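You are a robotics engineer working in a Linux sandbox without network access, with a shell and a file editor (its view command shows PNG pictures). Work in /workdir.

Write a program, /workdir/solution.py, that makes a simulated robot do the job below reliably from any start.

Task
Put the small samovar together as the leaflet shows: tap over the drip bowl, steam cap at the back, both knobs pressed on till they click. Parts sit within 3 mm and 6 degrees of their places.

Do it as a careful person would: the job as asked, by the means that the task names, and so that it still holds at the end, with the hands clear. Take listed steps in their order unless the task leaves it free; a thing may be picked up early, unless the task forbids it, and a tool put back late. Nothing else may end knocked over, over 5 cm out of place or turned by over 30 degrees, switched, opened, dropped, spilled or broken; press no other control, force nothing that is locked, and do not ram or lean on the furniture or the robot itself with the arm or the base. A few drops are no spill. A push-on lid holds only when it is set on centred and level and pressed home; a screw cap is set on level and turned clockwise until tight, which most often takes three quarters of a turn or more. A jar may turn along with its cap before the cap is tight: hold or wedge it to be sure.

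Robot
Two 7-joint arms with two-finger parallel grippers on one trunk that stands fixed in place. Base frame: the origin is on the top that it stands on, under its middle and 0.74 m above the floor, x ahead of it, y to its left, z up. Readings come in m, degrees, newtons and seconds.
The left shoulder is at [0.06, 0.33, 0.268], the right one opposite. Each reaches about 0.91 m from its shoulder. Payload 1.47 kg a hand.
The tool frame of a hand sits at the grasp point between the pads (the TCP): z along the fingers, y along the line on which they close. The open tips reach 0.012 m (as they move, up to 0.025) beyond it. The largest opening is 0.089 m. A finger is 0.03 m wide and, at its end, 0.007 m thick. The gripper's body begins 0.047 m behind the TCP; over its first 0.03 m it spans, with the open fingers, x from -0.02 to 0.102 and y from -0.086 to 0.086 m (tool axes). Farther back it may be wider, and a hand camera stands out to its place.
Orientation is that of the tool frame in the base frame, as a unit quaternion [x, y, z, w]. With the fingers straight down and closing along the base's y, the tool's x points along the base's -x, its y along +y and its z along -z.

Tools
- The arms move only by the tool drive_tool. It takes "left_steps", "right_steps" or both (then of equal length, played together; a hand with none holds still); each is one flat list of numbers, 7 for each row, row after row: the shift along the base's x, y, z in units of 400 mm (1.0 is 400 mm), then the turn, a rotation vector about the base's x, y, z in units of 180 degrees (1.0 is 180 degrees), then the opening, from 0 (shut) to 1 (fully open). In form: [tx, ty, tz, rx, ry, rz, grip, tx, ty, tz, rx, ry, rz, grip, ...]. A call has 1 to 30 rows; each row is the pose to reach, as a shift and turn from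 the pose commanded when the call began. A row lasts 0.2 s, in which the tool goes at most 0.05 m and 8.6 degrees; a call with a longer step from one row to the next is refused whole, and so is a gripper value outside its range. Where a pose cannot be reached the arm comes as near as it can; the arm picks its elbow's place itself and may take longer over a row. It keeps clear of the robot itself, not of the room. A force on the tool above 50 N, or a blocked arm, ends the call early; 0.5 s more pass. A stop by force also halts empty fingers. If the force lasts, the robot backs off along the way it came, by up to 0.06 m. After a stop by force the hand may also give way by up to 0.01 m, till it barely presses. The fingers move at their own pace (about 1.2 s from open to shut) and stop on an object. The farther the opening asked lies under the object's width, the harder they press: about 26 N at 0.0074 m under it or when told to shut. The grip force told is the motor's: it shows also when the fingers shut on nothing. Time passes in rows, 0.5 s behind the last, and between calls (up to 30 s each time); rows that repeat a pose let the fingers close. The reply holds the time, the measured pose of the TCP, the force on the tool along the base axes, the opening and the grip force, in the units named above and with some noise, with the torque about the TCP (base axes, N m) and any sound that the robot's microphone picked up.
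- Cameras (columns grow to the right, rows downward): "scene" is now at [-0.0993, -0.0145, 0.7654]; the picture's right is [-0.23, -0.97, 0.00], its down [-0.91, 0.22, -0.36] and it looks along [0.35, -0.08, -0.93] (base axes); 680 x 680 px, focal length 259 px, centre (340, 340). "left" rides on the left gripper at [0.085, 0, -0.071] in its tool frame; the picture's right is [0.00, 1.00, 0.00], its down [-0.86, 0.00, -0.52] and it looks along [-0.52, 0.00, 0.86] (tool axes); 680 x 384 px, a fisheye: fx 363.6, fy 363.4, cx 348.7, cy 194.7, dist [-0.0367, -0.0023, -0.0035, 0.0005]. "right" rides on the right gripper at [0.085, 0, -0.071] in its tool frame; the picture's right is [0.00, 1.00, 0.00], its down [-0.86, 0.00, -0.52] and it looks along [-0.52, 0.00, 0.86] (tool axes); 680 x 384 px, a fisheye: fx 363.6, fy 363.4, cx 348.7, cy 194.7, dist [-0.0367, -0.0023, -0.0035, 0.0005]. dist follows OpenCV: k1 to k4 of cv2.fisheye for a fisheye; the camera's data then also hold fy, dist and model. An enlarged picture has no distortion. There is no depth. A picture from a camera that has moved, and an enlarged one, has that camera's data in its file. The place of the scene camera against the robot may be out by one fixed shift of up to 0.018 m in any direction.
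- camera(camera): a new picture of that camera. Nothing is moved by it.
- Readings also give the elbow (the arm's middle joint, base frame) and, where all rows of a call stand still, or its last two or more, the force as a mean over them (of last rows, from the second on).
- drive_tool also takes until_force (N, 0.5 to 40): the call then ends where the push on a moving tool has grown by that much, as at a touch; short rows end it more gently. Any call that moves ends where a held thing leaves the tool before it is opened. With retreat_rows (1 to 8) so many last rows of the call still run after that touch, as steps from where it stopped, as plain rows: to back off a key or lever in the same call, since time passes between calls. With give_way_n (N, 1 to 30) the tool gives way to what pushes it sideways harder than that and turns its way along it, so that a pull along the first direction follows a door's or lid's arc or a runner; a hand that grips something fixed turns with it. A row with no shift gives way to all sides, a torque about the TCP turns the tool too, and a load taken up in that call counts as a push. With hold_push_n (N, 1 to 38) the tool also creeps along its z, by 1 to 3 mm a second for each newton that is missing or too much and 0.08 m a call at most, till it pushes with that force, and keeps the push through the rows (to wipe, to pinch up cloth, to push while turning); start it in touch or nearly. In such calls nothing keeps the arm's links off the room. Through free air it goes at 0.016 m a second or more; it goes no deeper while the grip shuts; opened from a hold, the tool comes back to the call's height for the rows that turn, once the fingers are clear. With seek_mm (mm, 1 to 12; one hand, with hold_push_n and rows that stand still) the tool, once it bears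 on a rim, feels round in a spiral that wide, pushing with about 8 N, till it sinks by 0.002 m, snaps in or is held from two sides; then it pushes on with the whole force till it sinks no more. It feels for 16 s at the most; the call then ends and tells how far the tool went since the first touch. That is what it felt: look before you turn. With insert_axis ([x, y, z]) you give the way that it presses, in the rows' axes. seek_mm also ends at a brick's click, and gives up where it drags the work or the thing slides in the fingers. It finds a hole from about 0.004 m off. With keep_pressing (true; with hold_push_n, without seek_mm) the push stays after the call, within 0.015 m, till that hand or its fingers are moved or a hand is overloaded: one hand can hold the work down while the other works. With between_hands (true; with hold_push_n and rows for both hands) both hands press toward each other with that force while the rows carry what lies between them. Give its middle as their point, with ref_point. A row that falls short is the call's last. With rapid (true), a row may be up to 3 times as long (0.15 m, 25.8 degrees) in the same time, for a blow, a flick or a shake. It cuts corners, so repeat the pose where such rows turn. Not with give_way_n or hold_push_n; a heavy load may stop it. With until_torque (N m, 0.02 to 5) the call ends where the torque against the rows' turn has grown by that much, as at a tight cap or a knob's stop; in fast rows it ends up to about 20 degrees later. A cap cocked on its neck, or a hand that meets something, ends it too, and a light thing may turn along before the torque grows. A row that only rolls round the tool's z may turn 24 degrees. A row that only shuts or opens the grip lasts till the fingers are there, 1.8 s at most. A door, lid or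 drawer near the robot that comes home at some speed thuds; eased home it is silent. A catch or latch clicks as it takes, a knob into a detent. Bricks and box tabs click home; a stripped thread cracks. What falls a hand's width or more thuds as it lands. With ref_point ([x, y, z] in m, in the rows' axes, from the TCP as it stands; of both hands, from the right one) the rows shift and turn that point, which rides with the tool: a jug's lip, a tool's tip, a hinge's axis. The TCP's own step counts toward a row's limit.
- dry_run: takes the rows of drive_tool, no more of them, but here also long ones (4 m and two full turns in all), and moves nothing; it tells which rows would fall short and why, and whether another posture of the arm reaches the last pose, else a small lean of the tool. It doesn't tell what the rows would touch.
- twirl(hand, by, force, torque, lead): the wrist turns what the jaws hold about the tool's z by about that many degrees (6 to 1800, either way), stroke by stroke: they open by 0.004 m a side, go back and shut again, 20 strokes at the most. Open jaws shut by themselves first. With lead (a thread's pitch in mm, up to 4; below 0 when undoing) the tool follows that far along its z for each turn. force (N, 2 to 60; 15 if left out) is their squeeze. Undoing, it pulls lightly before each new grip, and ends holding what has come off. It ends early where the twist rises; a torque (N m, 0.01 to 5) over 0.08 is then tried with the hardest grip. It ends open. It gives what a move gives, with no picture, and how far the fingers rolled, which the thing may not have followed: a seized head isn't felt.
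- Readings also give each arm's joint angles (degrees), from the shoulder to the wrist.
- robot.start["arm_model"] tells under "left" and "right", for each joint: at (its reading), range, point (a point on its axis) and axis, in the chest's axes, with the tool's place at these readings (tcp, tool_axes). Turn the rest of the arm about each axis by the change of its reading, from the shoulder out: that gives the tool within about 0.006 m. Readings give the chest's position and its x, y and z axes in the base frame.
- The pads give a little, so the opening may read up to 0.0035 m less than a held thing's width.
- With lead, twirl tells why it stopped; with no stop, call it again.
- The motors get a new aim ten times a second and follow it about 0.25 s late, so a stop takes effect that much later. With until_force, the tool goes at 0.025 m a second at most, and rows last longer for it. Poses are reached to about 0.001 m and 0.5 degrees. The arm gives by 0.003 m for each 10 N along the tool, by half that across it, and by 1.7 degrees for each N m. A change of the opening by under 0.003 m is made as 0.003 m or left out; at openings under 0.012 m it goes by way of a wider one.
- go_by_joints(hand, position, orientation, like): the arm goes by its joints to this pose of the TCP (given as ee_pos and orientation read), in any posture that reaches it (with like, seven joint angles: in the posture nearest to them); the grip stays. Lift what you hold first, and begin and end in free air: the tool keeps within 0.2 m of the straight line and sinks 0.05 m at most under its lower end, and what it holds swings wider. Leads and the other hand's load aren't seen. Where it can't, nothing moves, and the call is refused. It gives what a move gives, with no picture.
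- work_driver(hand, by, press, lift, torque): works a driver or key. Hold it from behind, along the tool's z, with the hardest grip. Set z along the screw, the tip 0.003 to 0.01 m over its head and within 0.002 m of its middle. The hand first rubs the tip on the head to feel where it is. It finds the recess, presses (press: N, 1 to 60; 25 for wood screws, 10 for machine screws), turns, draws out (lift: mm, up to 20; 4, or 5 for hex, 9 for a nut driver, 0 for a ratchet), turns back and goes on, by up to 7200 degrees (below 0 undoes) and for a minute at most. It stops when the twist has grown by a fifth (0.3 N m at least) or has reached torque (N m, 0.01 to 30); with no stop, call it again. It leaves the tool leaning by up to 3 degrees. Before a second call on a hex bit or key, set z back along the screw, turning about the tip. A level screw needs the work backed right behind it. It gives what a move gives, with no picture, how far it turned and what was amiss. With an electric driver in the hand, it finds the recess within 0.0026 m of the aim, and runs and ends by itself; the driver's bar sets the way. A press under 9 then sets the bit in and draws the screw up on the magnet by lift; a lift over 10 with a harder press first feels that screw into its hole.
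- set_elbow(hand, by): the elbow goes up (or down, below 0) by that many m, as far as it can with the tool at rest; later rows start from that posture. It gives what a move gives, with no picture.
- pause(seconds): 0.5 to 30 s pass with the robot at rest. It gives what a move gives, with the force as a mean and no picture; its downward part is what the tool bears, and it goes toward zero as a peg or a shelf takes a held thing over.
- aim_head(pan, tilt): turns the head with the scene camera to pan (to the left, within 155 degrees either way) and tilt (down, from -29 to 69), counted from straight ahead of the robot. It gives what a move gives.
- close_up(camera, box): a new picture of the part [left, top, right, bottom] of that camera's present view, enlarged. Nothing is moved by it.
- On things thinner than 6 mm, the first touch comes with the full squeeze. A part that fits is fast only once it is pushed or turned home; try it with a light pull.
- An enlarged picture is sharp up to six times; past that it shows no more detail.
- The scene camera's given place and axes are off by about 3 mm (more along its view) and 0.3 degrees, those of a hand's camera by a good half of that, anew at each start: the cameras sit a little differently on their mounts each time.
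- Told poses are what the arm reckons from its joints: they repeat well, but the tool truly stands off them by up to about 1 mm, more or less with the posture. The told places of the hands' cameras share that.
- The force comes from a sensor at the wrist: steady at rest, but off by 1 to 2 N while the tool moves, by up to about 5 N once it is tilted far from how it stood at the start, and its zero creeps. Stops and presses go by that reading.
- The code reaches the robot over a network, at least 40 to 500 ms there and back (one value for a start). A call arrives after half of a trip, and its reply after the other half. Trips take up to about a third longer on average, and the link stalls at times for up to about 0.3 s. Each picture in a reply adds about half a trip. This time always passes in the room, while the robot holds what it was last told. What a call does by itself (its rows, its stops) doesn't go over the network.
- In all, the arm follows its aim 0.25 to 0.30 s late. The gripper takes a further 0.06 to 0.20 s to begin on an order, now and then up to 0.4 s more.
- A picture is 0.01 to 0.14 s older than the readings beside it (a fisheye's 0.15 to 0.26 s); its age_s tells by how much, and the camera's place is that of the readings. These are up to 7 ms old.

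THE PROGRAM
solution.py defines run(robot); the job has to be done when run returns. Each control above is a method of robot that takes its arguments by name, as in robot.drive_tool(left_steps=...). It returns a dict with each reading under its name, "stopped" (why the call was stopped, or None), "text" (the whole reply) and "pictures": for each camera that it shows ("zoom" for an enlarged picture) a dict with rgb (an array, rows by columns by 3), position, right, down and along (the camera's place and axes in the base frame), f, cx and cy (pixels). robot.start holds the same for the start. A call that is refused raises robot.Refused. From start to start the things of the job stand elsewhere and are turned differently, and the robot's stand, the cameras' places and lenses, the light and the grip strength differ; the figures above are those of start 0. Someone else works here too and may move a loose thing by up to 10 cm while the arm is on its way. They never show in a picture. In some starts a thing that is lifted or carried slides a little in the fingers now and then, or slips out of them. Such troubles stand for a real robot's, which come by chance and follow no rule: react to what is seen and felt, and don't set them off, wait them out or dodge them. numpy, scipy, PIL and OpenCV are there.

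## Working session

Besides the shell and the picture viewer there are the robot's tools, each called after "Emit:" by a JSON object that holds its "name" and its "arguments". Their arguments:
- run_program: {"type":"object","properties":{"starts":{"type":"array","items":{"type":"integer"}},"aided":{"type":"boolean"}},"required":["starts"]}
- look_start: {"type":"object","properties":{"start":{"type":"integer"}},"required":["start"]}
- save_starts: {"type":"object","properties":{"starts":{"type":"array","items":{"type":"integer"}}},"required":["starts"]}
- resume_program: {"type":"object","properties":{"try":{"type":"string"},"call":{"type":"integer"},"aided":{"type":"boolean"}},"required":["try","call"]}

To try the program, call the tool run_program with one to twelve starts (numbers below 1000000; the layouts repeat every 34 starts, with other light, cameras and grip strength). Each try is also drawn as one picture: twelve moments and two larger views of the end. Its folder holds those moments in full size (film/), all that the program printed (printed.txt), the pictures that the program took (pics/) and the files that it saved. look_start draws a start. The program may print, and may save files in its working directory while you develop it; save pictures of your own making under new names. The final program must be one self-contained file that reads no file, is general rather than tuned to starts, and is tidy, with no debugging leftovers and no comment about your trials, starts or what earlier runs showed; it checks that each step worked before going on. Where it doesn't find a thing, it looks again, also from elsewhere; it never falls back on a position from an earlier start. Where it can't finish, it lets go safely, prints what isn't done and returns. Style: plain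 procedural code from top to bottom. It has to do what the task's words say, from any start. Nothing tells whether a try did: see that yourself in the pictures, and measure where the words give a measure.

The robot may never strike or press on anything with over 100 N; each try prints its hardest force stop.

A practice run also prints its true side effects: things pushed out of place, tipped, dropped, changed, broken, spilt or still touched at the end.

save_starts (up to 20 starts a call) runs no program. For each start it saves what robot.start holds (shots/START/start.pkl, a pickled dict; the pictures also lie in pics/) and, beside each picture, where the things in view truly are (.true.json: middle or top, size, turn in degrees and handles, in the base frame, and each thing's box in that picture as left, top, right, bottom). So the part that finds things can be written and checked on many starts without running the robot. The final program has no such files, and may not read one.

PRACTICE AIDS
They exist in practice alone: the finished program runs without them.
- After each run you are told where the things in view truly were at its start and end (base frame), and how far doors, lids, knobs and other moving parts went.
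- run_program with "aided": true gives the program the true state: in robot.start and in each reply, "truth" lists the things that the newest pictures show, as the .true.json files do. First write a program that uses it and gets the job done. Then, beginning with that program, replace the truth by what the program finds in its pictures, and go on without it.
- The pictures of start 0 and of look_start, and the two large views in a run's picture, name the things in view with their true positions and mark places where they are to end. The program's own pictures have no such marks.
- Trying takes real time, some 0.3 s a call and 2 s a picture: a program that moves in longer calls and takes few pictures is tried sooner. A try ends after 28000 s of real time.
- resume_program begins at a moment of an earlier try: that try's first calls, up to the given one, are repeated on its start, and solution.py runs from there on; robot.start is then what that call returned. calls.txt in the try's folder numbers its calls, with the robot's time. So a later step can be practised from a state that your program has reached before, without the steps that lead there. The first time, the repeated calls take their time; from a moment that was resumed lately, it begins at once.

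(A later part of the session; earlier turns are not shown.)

Emit:
{"name": "run_program", "arguments": {"starts": [0,1,2,3,4,5,6,8,9,10,11,12]}}

```text
start 0: the program ran to its end; ended at 417 s after 295 calls; force stops 0; side effects: sam key is still touched; picture: runs/022_start0/film.png
truly, at the start (base frame, m): samovar foot middle [0.243, -0.113, 0.03], turned 106.0 degrees; samovar tank middle [0.416, 0.191, 0.089], turned 27.0 degrees; drip bowl middle [0.156, 0.25, 0.024], turned 16.0 degrees; fire grate middle [0.144, 0.141, 0.024], turned -143.0 degrees; tap plug middle [0.352, -0.614, 0.027], turned 50.0 degrees; samovar cover middle [0.396, -0.395, 0.024], turned 18.0 degrees; steam cap middle [0.227, -0.571, 0.021], turned 135.0 degrees; samovar crown middle [0.202, -0.415, 0.029], turned -90.0 degrees; flue damper middle [0.166, -0.515, 0.029], turned 17.0 degrees; cover knob middle [0.222, -0.329, 0.013], turned 33.0 degrees; cover knob middle [0.269, -0.411, 0.019], turned 154.0 degrees; samovar leaflet middle [0.581, -0.151, 0.133], turned -89.0 degrees; samovar tank board middle [0.303, 0.145, 0.011], turned -91.0 degrees
truly, at the end (base frame, m): samovar foot middle [0.243, -0.113, 0.03], turned 106.0 degrees; samovar tank middle [0.238, -0.114, 0.128], turned 106.0 degrees; drip bowl middle [0.308, -0.095, 0.022], turned 2.0 degrees; tap plug middle [0.12, -0.66, 0.331], turned 10.0 degrees; samovar cover middle [0.396, -0.395, 0.024], turned 18.0 degrees; steam cap middle [0.227, -0.571, 0.021], turned 135.0 degrees; samovar crown middle [0.202, -0.415, 0.029], turned -90.0 degrees; flue damper middle [0.166, -0.515, 0.029], turned 17.0 degrees; cover knob middle [0.222, -0.329, 0.013], turned 33.0 degrees; cover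 knob middle [0.269, -0.411, 0.019], turned 154.0 degrees; samovar parts board middle [0.31, -0.475, 0.015], turned -90.0 degrees
the left arm finds no way
the left arm finds no way
the left arm finds no way
the left arm finds no way
the left arm finds no way
the left arm finds no way
the left arm finds no way
the left arm finds no way
the left arm finds no way
the left arm finds no way
not done: plug, cover, cap, knob, knob, crown, damper

start 1: the program ran to its end; ended at 371 s after 288 calls; force stops 0; side effects: sam key is still touched; picture: runs/022_start1/film.png
truly, at the start (base frame, m): samovar foot middle [0.322, -0.208, 0.03], turned 132.0 degrees; samovar tank middle [0.462, 0.144, 0.089], turned -28.0 degrees; drip bowl middle [0.236, 0.219, 0.024], turned -89.0 degrees; fire grate middle [0.269, 0.132, 0.026], turned 35.0 degrees; tap plug middle [0.312, -0.61, 0.036], turned 69.0 degrees; samovar cover middle [0.435, -0.478, 0.024], turned -90.0 degrees; steam cap middle [0.263, -0.583, 0.021], turned 24.0 degrees; samovar crown middle [0.229, -0.431, 0.029], turned 146.0 degrees; flue damper middle [0.199, -0.599, 0.024], turned 119.0 degrees; cover knob middle [0.371, -0.385, 0.014], turned 67.0 degrees; cover knob middle [0.27, -0.537, 0.019], turned 56.0 degrees; samovar leaflet middle [0.629, -0.255, 0.133], turned -90.0 degrees; samovar tank board middle [0.354, 0.119, 0.011], turned -95.0 degrees
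truly, at the end (base frame, m): samovar foot middle [0.322, -0.208, 0.03], turned 132.0 degrees; samovar tank middle [0.319, -0.212, 0.128], turned 133.0 degrees; drip bowl middle [0.371, -0.162, 0.022], turned 149.0 degrees; tap plug middle [0.119, -0.66, 0.331], turned -170.0 degrees; samovar cover middle [0.435, -0.478, 0.024], turned -90.0 degrees; steam cap middle [0.263, -0.583, 0.021], turned 24.0 degrees; samovar crown middle [0.229, -0.431, 0.029], turned 146.0 degrees; flue damper middle [0.199, -0.599, 0.024], turned 119.0 degrees; cover knob middle [0.371, -0.385, 0.014], turned 67.0 degrees; cover knob middle [0.268, -0.535, 0.019], turned 134.0 degrees
the left arm finds no way
the left arm finds no way
the left arm finds no way
the left arm finds no way
the left arm finds no way
the left arm finds no way
the left arm finds no way
the left arm finds no way
the left arm finds no way
the left arm finds no way
not done: plug, cover, cap, knob, knob, crown, damper

start 2: the program ran to its end; ended at 891 s after 481 calls; force stops 0; side effects: sam key is still touched; picture: runs/022_start2/film.png
truly, at the start (base frame, m): samovar foot middle [0.388, -0.168, 0.03], turned -177.0 degrees; samovar tank middle [0.382, 0.233, 0.089], turned 86.0 degrees; drip bowl middle [0.229, 0.204, 0.024], turned -125.0 degrees; fire grate middle [0.225, -0.024, 0.026], turned -143.0 degrees; tap plug middle [0.505, -0.642, 0.036], turned 101.0 degrees; samovar cover middle [0.419, -0.396, 0.022], turned 80.0 degrees; steam cap middle [0.228, -0.541, 0.021], turned -62.0 degrees; samovar crown middle [0.394, -0.521, 0.029], turned 48.0 degrees; flue damper middle [0.224, -0.614, 0.029], turned -57.0 degrees; cover knob middle [0.29, -0.455,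 0.018], turned 79.0 degrees; cover knob middle [0.289, -0.527, 0.018], turned 55.0 degrees; samovar leaflet middle [0.628, -0.215, 0.133], turned -90.0 degrees; samovar tank board middle [0.34, 0.111, 0.011], turned -83.0 degrees; samovar parts board middle [0.361, -0.537, 0.015], turned -92.0 degrees
truly, at the end (base frame, m): samovar foot middle [0.388, -0.168, 0.03], turned -177.0 degrees; samovar tank middle [0.388, -0.174, 0.128], turned -177.0 degrees; drip bowl middle [0.386, -0.101, 0.022], turned 114.0 degrees; tap plug middle [0.12, 0.66, 0.331], turned -10.0 degrees; samovar cover middle [0.419, -0.396, 0.022], turned 80.0 degrees; steam cap middle [0.228, -0.541, 0.021], turned -62.0 degrees; samovar crown middle [0.394, -0.521, 0.029], turned 48.0 degrees; flue damper middle [0.224, -0.614, 0.029], turned -57.0 degrees; cover knob middle [0.29, -0.455, 0.018], turned 79.0 degrees; cover knob middle [0.289, -0.527, 0.018], turned 55.0 degrees; samovar parts board middle [0.361, -0.537, 0.015], turned -92.0 degrees
the bowl has been moved
the left arm finds no way
the left arm finds no way
the left arm finds no way
the left arm finds no way
the left arm finds no way
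the left arm finds no way
the left arm finds no way
the left arm finds no way
the left arm finds no way
not done: plug, cover, cap, knob, knob, crown, damper

start 3: the program crashed; ended at 1100 s after 694 calls; force stops 0; side effects: none; picture: runs/022_start3/film.png
truly, at the start (base frame, m): samovar foot middle [0.338, -0.234, 0.03], turned -71.0 degrees; samovar tank middle [0.433, 0.179, 0.089], turned -170.0 degrees; drip bowl middle [0.247, 0.241, 0.021], turned -38.0 degrees; fire grate middle [0.258, 0.099, 0.026], turned 51.0 degrees; tap plug middle [0.256, -0.527, 0.036], turned 87.0 degrees; samovar cover middle [0.463, -0.511, 0.024], turned -159.0 degrees; steam cap middle [0.202, -0.534, 0.021], turned 124.0 degrees; samovar crown middle [0.207, -0.411, 0.026], turned 28.0 degrees; flue damper middle [0.305, -0.631, 0.029], turned -100.0 degrees; cover knob middle [0.322, -0.397, 0.013], turned 124.0 degrees; cover knob middle [0.216, -0.48, 0.018], turned 129.0 degrees; samovar tank board middle [0.355, 0.093, 0.011], turned -94.0 degrees; samovar leaflet middle [0.628, -0.215, 0.133], turned -90.0 degrees
truly, at the end (base frame, m): samovar foot middle [0.338, -0.234, 0.03], turned -71.0 degrees; samovar tank middle [0.343, -0.232, 0.128], turned -71.0 degrees; drip bowl middle [0.274, -0.257, 0.022], turned -23.0 degrees; tap plug middle [0.287, -0.252, 0.109], turned 109.0 degrees; samovar cover middle [0.366, -0.224, 0.168], turned -70.0 degrees; steam cap middle [0.406, -0.21, 0.177], turned -128.0 degrees; samovar crown middle [0.207, -0.411, 0.026], turned 29.0 degrees; flue damper middle [0.305, -0.631, 0.029], turned -100.0 degrees; cover knob middle [0.381, -0.265, 0.178], turned 65.0 degrees; cover knob middle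 [0.351, -0.184, 0.178], turned 67.0 degrees; samovar parts board middle [0.349, -0.538, 0.015], turned -85.0 degrees; samovar leaflet middle [0.628, -0.215, 0.133], turned -90.0 degrees
the right arm finds no way
Traceback (most recent call last):
  File "solution.py", line 1937, in run
    if not install(thing):
           ~~~~~~~^^^^^^^
  File "solution.py", line 1907, in install
    inspect(thing)
    ~~~~~~~^^^^^^^
  File "solution.py", line 1582, in inspect
    p, sure = identify(kind, views, others_than(thing, *riders(thing)), middle_of(thing) * [1, 1, 0],
              ~~~~~~~~^^^^^^^^^^^^^^^^^^^^^^^^^^^^^^^^^^^^^^^^^^^^^^^^^^^^^^^^^^^^^^^^^^^^^^^^^^^^^^^
  File "solution.py", line 685, in identify
    for place in likely_places(shape, views, frees, middle, reach, 4):
                 ~~~~~~~~~~~~~^^^^^^^^^^^^^^^^^^^^^^^^^^^^^^^^^^^^^^^
  File "solution.py", line 559, in likely_places
    peaks &= norm(points[..., :2] - middle[:2]) < reach
ValueError: operands could not be broadcast together with shapes (4,1) (41,41) (4,1)

start 4: the program crashed; ended at 220 s after 164 calls; force stops 0; side effects: none; picture: runs/022_start4/film.png
truly, at the start (base frame, m): samovar foot middle [0.263, -0.208, 0.03], turned 19.0 degrees; samovar tank middle [0.366, 0.188, 0.089], turned 131.0 degrees; drip bowl middle [0.196, 0.234, 0.024], turned -117.0 degrees; fire grate middle [0.155, -0.008, 0.026], turned 174.0 degrees; tap plug middle [0.381, -0.388, 0.027], turned 23.0 degrees; samovar cover middle [0.344, -0.481, 0.024], turned -170.0 degrees; steam cap middle [0.148, -0.669, 0.009], turned 2.0 degrees; samovar crown middle [0.102, -0.47, 0.027], turned 12.0 degrees; flue damper middle [0.094, -0.626, 0.024], turned 177.0 degrees; cover knob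 middle [0.229, -0.459, 0.018], turned 94.0 degrees; cover knob middle [0.211, -0.55, 0.018], turned -47.0 degrees; samovar leaflet middle [0.529, -0.227, 0.133], turned -89.0 degrees; samovar tank board middle [0.241, 0.11, 0.011], turned -90.0 degrees; samovar parts board middle [0.26, -0.525, 0.015], turned -90.0 degrees
truly, at the end (base frame, m): samovar foot middle [0.263, -0.208, 0.03], turned 19.0 degrees; samovar tank middle [0.366, 0.188, 0.089], turned 131.0 degrees; drip bowl middle [0.196, 0.234, 0.024], turned -117.0 degrees; fire grate middle [0.253, -0.181, 0.053], turned -167.0 degrees; tap plug middle [0.381, -0.388, 0.027], turned 23.0 degrees; samovar cover middle [0.344, -0.481, 0.024], turned -170.0 degrees; steam cap middle [0.148, -0.669, 0.009], turned 2.0 degrees; samovar crown middle [0.102, -0.47, 0.027], turned 12.0 degrees; flue damper middle [0.094, -0.626, 0.024], turned 177.0 degrees; cover knob middle [0.229, -0.459, 0.018], turned 94.0 degrees; cover knob middle [0.211, -0.55, 0.018], turned -47.0 degrees; samovar tank board middle [0.241, 0.11, 0.011], turned -90.0 degrees; samovar parts board middle [0.26, -0.525, 0.015], turned -90.0 degrees
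the right arm finds no way
Traceback (most recent call last):
  File "solution.py", line 1937, in run
    if not install(thing):
           ~~~~~~~^^^^^^^
  File "solution.py", line 1907, in install
    inspect(thing)
    ~~~~~~~^^^^^^^
  File "solution.py", line 1582, in inspect
    p, sure = identify(kind, views, others_than(thing, *riders(thing)), middle_of(thing) * [1, 1, 0],
              ~~~~~~~~^^^^^^^^^^^^^^^^^^^^^^^^^^^^^^^^^^^^^^^^^^^^^^^^^^^^^^^^^^^^^^^^^^^^^^^^^^^^^^^
  File "solution.py", line 685, in identify
    for place in likely_places(shape, views, frees, middle, reach, 4):
                 ~~~~~~~~~~~~~^^^^^^^^^^^^^^^^^^^^^^^^^^^^^^^^^^^^^^^
  File "solution.py", line 559, in likely_places
    peaks &= norm(points[..., :2] - middle[:2]) < reach
ValueError: operands could not be broadcast together with shapes (4,1) (41,41) (4,1)

start 5: the program ran to its end; ended at 253 s after 184 calls; force stops 0; side effects: sam bowl is still touched; picture: runs/022_start5/film.png
truly, at the start (base frame, m): samovar foot middle [0.25, 0.029, 0.03], turned 111.0 degrees; samovar tank middle [0.444, 0.427, 0.089], turned 90.0 degrees; drip bowl middle [0.176, 0.47, 0.024], turned -72.0 degrees; fire grate middle [0.259, 0.322, 0.026], turned -11.0 degrees; tap plug middle [0.466, -0.357, 0.027], turned 25.0 degrees; samovar cover middle [0.383, -0.207, 0.024], turned 171.0 degrees; steam cap middle [0.418, -0.392, 0.021], turned 170.0 degrees; samovar crown middle [0.23, -0.24, 0.029], turned 170.0 degrees; flue damper middle [0.184, -0.392, 0.029], turned 63.0 degrees; cover knob middle [0.259, -0.176, 0.019], turned 76.0 degrees; cover knob middle [0.289, -0.234, 0.019], turned -84.0 degrees; samovar leaflet middle [0.584, 0.068, 0.133],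 turned -90.0 degrees; samovar parts board middle [0.31, -0.275, 0.015], turned -90.0 degrees
truly, at the end (base frame, m): samovar foot middle [0.25, 0.029, 0.03], turned 111.0 degrees; samovar tank middle [0.444, 0.427, 0.089], turned 90.0 degrees; drip bowl middle [0.119, 0.661, 0.335], turned 45.0 degrees; fire grate middle [0.223, 0.018, 0.053], turned 55.0 degrees; tap plug middle [0.466, -0.357, 0.027], turned 25.0 degrees; samovar cover middle [0.383, -0.207, 0.024], turned 171.0 degrees; steam cap middle [0.418, -0.392, 0.021], turned 170.0 degrees; samovar crown middle [0.23, -0.24, 0.029], turned 170.0 degrees; flue damper middle [0.184, -0.392, 0.029], turned 63.0 degrees; cover knob middle [0.259, -0.176, 0.019], turned 76.0 degrees; cover knob middle [0.289, -0.234, 0.019], turned -84.0 degrees
the left arm finds no way
the left arm finds no way
the left arm finds no way
the left arm finds no way
the left arm finds no way
the left arm finds no way
the left arm finds no way
the left arm finds no way
the left arm finds no way
the left arm finds no way
not done: bowl, tank, plug, cover, cap, knob, knob, crown, damper

start 6: the program ran to its end; ended at 427 s after 261 calls; force stops 0; side effects: none; picture: runs/022_start6/film.png
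truly, at the start (base frame, m): samovar foot middle [0.377, -0.232, 0.03], turned 73.0 degrees; samovar tank middle [0.487, 0.107, 0.089], turned -177.0 degrees; drip bowl middle [0.198, 0.195, 0.021], turned 126.0 degrees; fire grate middle [0.302, 0.087, 0.026], turned -89.0 degrees; tap plug middle [0.264, -0.569, 0.036], turned -154.0 degrees; samovar cover middle [0.408, -0.448, 0.024], turned -172.0 degrees; steam cap middle [0.465, -0.537, 0.021], turned 59.0 degrees; samovar crown middle [0.215, -0.67, 0.025], turned -55.0 degrees; flue damper middle [0.208, -0.45, 0.029], turned 141.0 degrees; cover knob middle [0.281, -0.423, 0.019], turned 106.0 degrees; cover knob middle [0.264, -0.518, 0.019], turned -82.0 degrees; samovar tank board middle [0.359, 0.073, 0.011], turned -89.0 degrees; samovar leaflet middle [0.628, -0.215, 0.133], turned -90.0 degrees
truly, at the end (base frame, m): samovar foot middle [0.377, -0.232, 0.03], turned 73.0 degrees; samovar tank middle [0.487, 0.107, 0.089], turned -177.0 degrees; drip bowl middle [0.198, 0.195, 0.021], turned 126.0 degrees; fire grate middle [0.349, -0.223, 0.053], turned -105.0 degrees; tap plug middle [0.264, -0.569, 0.036], turned -154.0 degrees; samovar cover middle [0.408, -0.448, 0.024], turned -172.0 degrees; steam cap middle [0.465, -0.537, 0.021], turned 59.0 degrees; samovar crown middle [0.215, -0.67, 0.025], turned -55.0 degrees; flue damper middle [0.208, -0.45, 0.029], turned 141.0 degrees; cover knob middle [0.281, -0.423, 0.019], turned 106.0 degrees; cover knob middle [0.264, -0.518, 0.019], turned -82.0 degrees; samovar parts board middle [0.356, -0.529, 0.015], turned -89.0 degrees
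the right arm finds no way
the right arm finds no way
the right arm finds no way
the right arm finds no way
the right arm finds no way
the right arm finds no way
the right arm finds no way
the right arm finds no way
the right arm finds no way
the right arm finds no way
not done: bowl, tank, plug, cover, cap, knob, knob, crown, damper

start 8: the program crashed; ended at 237 s after 164 calls; force stops 0; side effects: none; picture: runs/022_start8/film.png
truly, at the start (base frame, m): samovar foot middle [0.239, -0.205, 0.03], turned -1.0 degrees; samovar tank middle [0.349, 0.172, 0.089], turned 127.0 degrees; drip bowl middle [0.137, 0.236, 0.021], turned 100.0 degrees; fire grate middle [0.136, 0.085, 0.026], turned 66.0 degrees; tap plug middle [0.237, -0.575, 0.036], turned -150.0 degrees; samovar cover middle [0.302, -0.401, 0.024], turned 10.0 degrees; steam cap middle [0.324, -0.613, 0.021], turned 81.0 degrees; samovar crown middle [0.127, -0.507, 0.029], turned 47.0 degrees; flue damper middle [0.423, -0.557, 0.025], turned -117.0 degrees; cover knob middle [0.185, -0.42, 0.019], turned 101.0 degrees; cover knob middle [0.248, -0.534, 0.019], turned -162.0 degrees; samovar leaflet middle [0.528, -0.225, 0.133], turned -91.0 degrees; samovar tank board middle [0.26, 0.095, 0.011], turned -90.0 degrees
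truly, at the end (base frame, m): samovar foot middle [0.239, -0.205, 0.03], turned -1.0 degrees; samovar tank middle [0.349, 0.172, 0.089], turned 127.0 degrees; drip bowl middle [0.137, 0.236, 0.021], turned 100.0 degrees; fire grate middle [0.24, -0.176, 0.053], turned 96.0 degrees; tap plug middle [0.237, -0.575, 0.036], turned -150.0 degrees; samovar cover middle [0.302, -0.401, 0.024], turned 10.0 degrees; steam cap middle [0.324, -0.613, 0.021], turned 81.0 degrees; samovar crown middle [0.127, -0.507, 0.029], turned 47.0 degrees; flue damper middle [0.423, -0.557, 0.025], turned -117.0 degrees; cover knob middle [0.185, -0.42, 0.019], turned 101.0 degrees; cover knob middle [0.248, -0.534, 0.019], turned -162.0 degrees; samovar tank board middle [0.26, 0.095, 0.011], turned -90.0 degrees; samovar parts board middle [0.26, -0.524, 0.015], turned -90.0 degrees
the right arm finds no way
Traceback (most recent call last):
  File "solution.py", line 1937, in run
    if not install(thing):
           ~~~~~~~^^^^^^^
  File "solution.py", line 1907, in install
    inspect(thing)
    ~~~~~~~^^^^^^^
  File "solution.py", line 1582, in inspect
    p, sure = identify(kind, views, others_than(thing, *riders(thing)), middle_of(thing) * [1, 1, 0],
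              ~~~~~~~~^^^^^^^^^^^^^^^^^^^^^^^^^^^^^^^^^^^^^^^^^^^^^^^^^^^^^^^^^^^^^^^^^^^^^^^^^^^^^^^
  File "solution.py", line 685, in identify
    for place in likely_places(shape, views, frees, middle, reach, 4):
                 ~~~~~~~~~~~~~^^^^^^^^^^^^^^^^^^^^^^^^^^^^^^^^^^^^^^^
  File "solution.py", line 559, in likely_places
    peaks &= norm(points[..., :2] - middle[:2]) < reach
ValueError: operands could not be broadcast together with shapes (4,1) (41,41) (4,1)

start 9: the program crashed; ended at 280 s after 177 calls; force stops 0; side effects: none; picture: runs/022_start9/film.png
truly, at the start (base frame, m): samovar foot middle [0.239, -0.202, 0.03], turned -9.0 degrees; samovar tank middle [0.389, 0.261, 0.089], turned 135.0 degrees; drip bowl middle [0.215, 0.252, 0.024], turned 38.0 degrees; fire grate middle [0.151, 0.13, 0.023], turned 64.0 degrees; tap plug middle [0.257, -0.556, 0.036], turned -70.0 degrees; samovar cover middle [0.457, -0.491, 0.024], turned -150.0 degrees; steam cap middle [0.216, -0.534, 0.021], turned -148.0 degrees; samovar crown middle [0.144, -0.584, 0.026], turned -131.0 degrees; flue damper middle [0.283, -0.494, 0.029], turned 12.0 degrees; cover knob middle [0.258, -0.377, 0.019], turned 157.0 degrees; cover knob middle [0.28, -0.415, 0.019], turned 117.0 degrees; samovar leaflet middle [0.578, -0.165, 0.133], turned -90.0 degrees; samovar tank board middle [0.313, 0.127, 0.011], turned -91.0 degrees
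truly, at the end (base frame, m): samovar foot middle [0.239, -0.202, 0.03], turned -9.0 degrees; samovar tank middle [0.389, 0.261, 0.089], turned 135.0 degrees; drip bowl middle [0.215, 0.252, 0.024], turned 38.0 degrees; fire grate middle [0.244, -0.172, 0.053], turned 8.0 degrees; tap plug middle [0.257, -0.556, 0.036], turned -70.0 degrees; samovar cover middle [0.457, -0.491, 0.024], turned -150.0 degrees; steam cap middle [0.216, -0.534, 0.021], turned -148.0 degrees; samovar crown middle [0.144, -0.584, 0.026], turned -131.0 degrees; flue damper middle [0.283, -0.494, 0.029], turned 12.0 degrees; cover knob middle [0.258, -0.377, 0.019], turned 157.0 degrees; cover knob middle [0.28, -0.415, 0.019], turned 117.0 degrees; samovar tank board middle [0.313, 0.127, 0.011], turned -91.0 degrees; samovar parts board middle [0.31, -0.475, 0.015], turned -90.0 degrees
the right arm finds no way
Traceback (most recent call last):
  File "solution.py", line 1937, in run
    if not install(thing):
           ~~~~~~~^^^^^^^
  File "solution.py", line 1907, in install
    inspect(thing)
    ~~~~~~~^^^^^^^
  File "solution.py", line 1582, in inspect
    p, sure = identify(kind, views, others_than(thing, *riders(thing)), middle_of(thing) * [1, 1, 0],
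              ~~~~~~~~^^^^^^^^^^^^^^^^^^^^^^^^^^^^^^^^^^^^^^^^^^^^^^^^^^^^^^^^^^^^^^^^^^^^^^^^^^^^^^^
  File "solution.py", line 685, in identify
    for place in likely_places(shape, views, frees, middle, reach, 4):
                 ~~~~~~~~~~~~~^^^^^^^^^^^^^^^^^^^^^^^^^^^^^^^^^^^^^^^
  File "solution.py", line 559, in likely_places
    peaks &= norm(points[..., :2] - middle[:2]) < reach
ValueError: operands could not be broadcast together with shapes (4,1) (41,41) (4,1)

start 10: the program ran to its end; ended at 262 s after 231 calls; force stops 0; side effects: none; picture: runs/022_start10/film.png
truly, at the start (base frame, m): samovar foot middle [0.219, 0.132, 0.03], turned -27.0 degrees; samovar tank middle [0.461, 0.48, 0.089], turned 33.0 degrees; drip bowl middle [0.272, 0.442, 0.024], turned 9.0 degrees; fire grate middle [0.175, 0.347, 0.026], turned -170.0 degrees; tap plug middle [0.211, -0.29, 0.036], turned -143.0 degrees; samovar cover middle [0.459, -0.191, 0.024], turned 98.0 degrees; steam cap middle [0.133, -0.268, 0.009], turned -11.0 degrees; samovar crown middle [0.193, -0.055, 0.029], turned -66.0 degrees; flue damper middle [0.147, -0.199, 0.025], turned 104.0 degrees; cover knob middle [0.256, -0.178, 0.019], turned -58.0 degrees; cover knob middle [0.297, -0.202, 0.019], turned 63.0 degrees; samovar parts board middle [0.31, -0.175, 0.015], turned -90.0 degrees; samovar leaflet middle [0.578, 0.135, 0.133], turned -90.0 degrees
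truly, at the end (base frame, m): samovar foot middle [0.219, 0.132, 0.03], turned -27.0 degrees; samovar tank middle [0.461, 0.48, 0.089], turned 33.0 degrees; drip bowl middle [0.272, 0.442, 0.024], turned 9.0 degrees; fire grate middle [0.175, 0.347, 0.026], turned -170.0 degrees; tap plug middle [0.211, -0.29, 0.036], turned -143.0 degrees; samovar cover middle [0.459, -0.191, 0.024], turned 98.0 degrees; steam cap middle [0.133, -0.268, 0.009], turned -11.0 degrees; samovar crown middle [0.193, -0.055, 0.029], turned -66.0 degrees; flue damper middle [0.147, -0.199, 0.025], turned 104.0 degrees; cover knob middle [0.256, -0.178, 0.019], turned -58.0 degrees; cover knob middle [0.297, -0.202, 0.019], turned 63.0 degrees
the left arm finds no way
the left arm finds no way
the left arm finds no way
the left arm finds no way
the left arm finds no way
the left arm finds no way
the left arm finds no way
the left arm finds no way
the left arm finds no way
the left arm finds no way
not done: grate, bowl, tank, plug, cover, cap, knob, knob, crown, damper

start 11: the program ran to its end; ended at 191 s after 134 calls; force stops 0; side effects: sam grate is still touched; picture: runs/022_start11/film.png
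truly, at the start (base frame, m): samovar foot middle [0.268, 0.117, 0.03], turned -66.0 degrees; samovar tank middle [0.445, 0.51, 0.089], turned -117.0 degrees; drip bowl middle [0.258, 0.482, 0.024], turned 169.0 degrees; fire grate middle [0.224, 0.326, 0.026], turned 142.0 degrees; tap plug middle [0.486, -0.33, 0.027], turned 60.0 degrees; samovar cover middle [0.421, -0.172, 0.024], turned 13.0 degrees; steam cap middle [0.221, -0.376, 0.009], turned 178.0 degrees; samovar crown middle [0.216, -0.136, 0.029], turned 6.0 degrees; flue damper middle [0.374, -0.322, 0.029], turned -165.0 degrees; cover knob middle [0.31, -0.167, 0.019], turned 120.0 degrees; cover knob middle [0.255, -0.268, 0.019], turned -153.0 degrees; samovar leaflet middle [0.608, 0.045, 0.133], turned -90.0 degrees; samovar parts board middle [0.33, -0.235, 0.015], turned -93.0 degrees; samovar tank board middle [0.352, 0.436, 0.011], turned -88.0 degrees
truly, at the end (base frame, m): samovar foot middle [0.268, 0.117, 0.03], turned -66.0 degrees; samovar tank middle [0.445, 0.51, 0.089], turned -117.0 degrees; drip bowl middle [0.258, 0.482, 0.024], turned 169.0 degrees; fire grate middle [0.12, 0.66, 0.331], turned 88.0 degrees; tap plug middle [0.486, -0.33, 0.027], turned 60.0 degrees; samovar cover middle [0.421, -0.172, 0.024], turned 13.0 degrees; steam cap middle [0.221, -0.376, 0.009], turned 178.0 degrees; samovar crown middle [0.216, -0.136, 0.029], turned 6.0 degrees; flue damper middle [0.374, -0.322, 0.029], turned -165.0 degrees; cover knob middle [0.31, -0.167, 0.019], turned 120.0 degrees; cover knob middle [0.255, -0.268, 0.019], turned -153.0 degrees
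the left arm finds no way
the left arm finds no way
the left arm finds no way
the left arm finds no way
the left arm finds no way
the left arm finds no way
the left arm finds no way
the left arm finds no way
the left arm finds no way
the left arm finds no way
not done: grate, bowl, tank, plug, cover, cap, knob, knob, crown, damper

start 12: the program ran to its end; ended at 563 s after 420 calls; force stops 0; side effects: sam key is still touched; picture: runs/022_start12/film.png
truly, at the start (base frame, m): samovar foot middle [0.377, -0.225, 0.03], turned -10.0 degrees; samovar tank middle [0.384, 0.141, 0.089], turned 22.0 degrees; drip bowl middle [0.24, 0.138, 0.024], turned -172.0 degrees; fire grate middle [0.2, -0.003, 0.025], turned -135.0 degrees; tap plug middle [0.419, -0.613, 0.036], turned -86.0 degrees; samovar cover middle [0.435, -0.421, 0.024], turned -98.0 degrees; steam cap middle [0.248, -0.634, 0.021], turned -50.0 degrees; samovar crown middle [0.249, -0.512, 0.029], turned -55.0 degrees; flue damper middle [0.343, -0.521, 0.029], turned -178.0 degrees; cover knob middle [0.171, -0.383, 0.009], turned 63.0 degrees; cover knob middle [0.333, -0.465, 0.019], turned 57.0 degrees; samovar leaflet middle [0.628, -0.215, 0.133], turned -90.0 degrees; samovar tank board middle [0.349, 0.093, 0.011], turned -85.0 degrees
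truly, at the end (base frame, m): samovar foot middle [0.377, -0.225, 0.03], turned -10.0 degrees; samovar tank middle [0.379, -0.221, 0.128], turned -10.0 degrees; drip bowl middle [0.366, -0.291, 0.022], turned 147.0 degrees; tap plug middle [0.121, -0.66, 0.33], turned -170.0 degrees; samovar cover middle [0.435, -0.421, 0.024], turned -98.0 degrees; steam cap middle [0.248, -0.634, 0.021], turned -50.0 degrees; samovar crown middle [0.249, -0.512, 0.029], turned -55.0 degrees; flue damper middle [0.343, -0.521, 0.029], turned -178.0 degrees; cover knob middle [0.171, -0.383, 0.009], turned 63.0 degrees; cover knob middle [0.331, -0.463, 0.019], turned 135.0 degrees; samovar parts board middle [0.36, -0.525, 0.015], turned -90.0 degrees
the right arm finds no way
the right arm finds no way
the right arm finds no way
the right arm finds no way
the right arm finds no way
the right arm finds no way
the right arm finds no way
the right arm finds no way
the right arm finds no way
the right arm finds no way
not done: plug, cover, cap, knob, knob, crown, damper
```

```bash
cd /workdir; ls runs | tail -15; grep -h "REFUSED\|path .* None" runs/022_*/log.txt | cut -c1-260 | sort | uniq -c | sort -rn | head -40
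```

```text
020_start12
020_start7
021_start7
022_start0
022_start1
022_start10
022_start11
022_start12
022_start2
022_start3
022_start4
022_start5
022_start6
022_start8
022_start9
     10 260   REFUSED right it found no way there; nothing moved
      9 235   REFUSED left it found no way there; nothing moved
      9 220   REFUSED left it found no way there; nothing moved
      9 206   REFUSED right it found no way there; nothing moved
      9 206   REFUSED left it found no way there; nothing moved
      9 168   REFUSED left it found no way there; nothing moved
      9 1080   REFUSED right it found no way there; nothing moved
      8 277   REFUSED left it found no way there; nothing moved
      8 1098   REFUSED left it found no way there; nothing moved
      7 212   REFUSED left it found no way there; nothing moved
      6 241   REFUSED left it found no way there; nothing moved
      6 236   REFUSED left it found no way there; nothing moved
      6 227   REFUSED left it found no way there; nothing moved
      6 218   REFUSED left it found no way there; nothing moved
      6 209   REFUSED right it found no way there; nothing moved
      6 197   REFUSED left it found no way there; nothing moved
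      6 182   REFUSED left it found no way there; nothing moved
      6 113   REFUSED left it found no way there; nothing moved
      4 396   REFUSED right it found no way there; nothing moved
      3 98   REFUSED left it found no way there; nothing moved
      3 867   REFUSED left it found no way there; nothing moved
      3 830   REFUSED left it found no way there; nothing moved
      3 794   REFUSED left it found no way there; nothing moved
      3 760   REFUSED left it found no way there; nothing moved
      3 725   REFUSED left it found no way there; nothing moved
      3 689   REFUSED left it found no way there; nothing moved
      3 655   REFUSED left it found no way there; nothing moved
      3 621   REFUSED left it found no way there; nothing moved
      3 586   REFUSED left it found no way there; nothing moved
      3 545   REFUSED right it found no way there; nothing moved
      3 523   REFUSED right it found no way there; nothing moved
      3 502   REFUSED right it found no way there; nothing moved
      3 480   REFUSED right it found no way there; nothing moved
      3 459   REFUSED right it found no way there; nothing moved
      3 438   REFUSED right it found no way there; nothing moved
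      3 417   REFUSED right it found no way there; nothing moved
      3 403   REFUSED left it found no way there; nothing moved
      3 401   REFUSED left it found no way there; nothing moved
      3 398   REFUSED left it found no way there; nothing moved
      3 396   REFUSED left it found no way there; nothing moved
```

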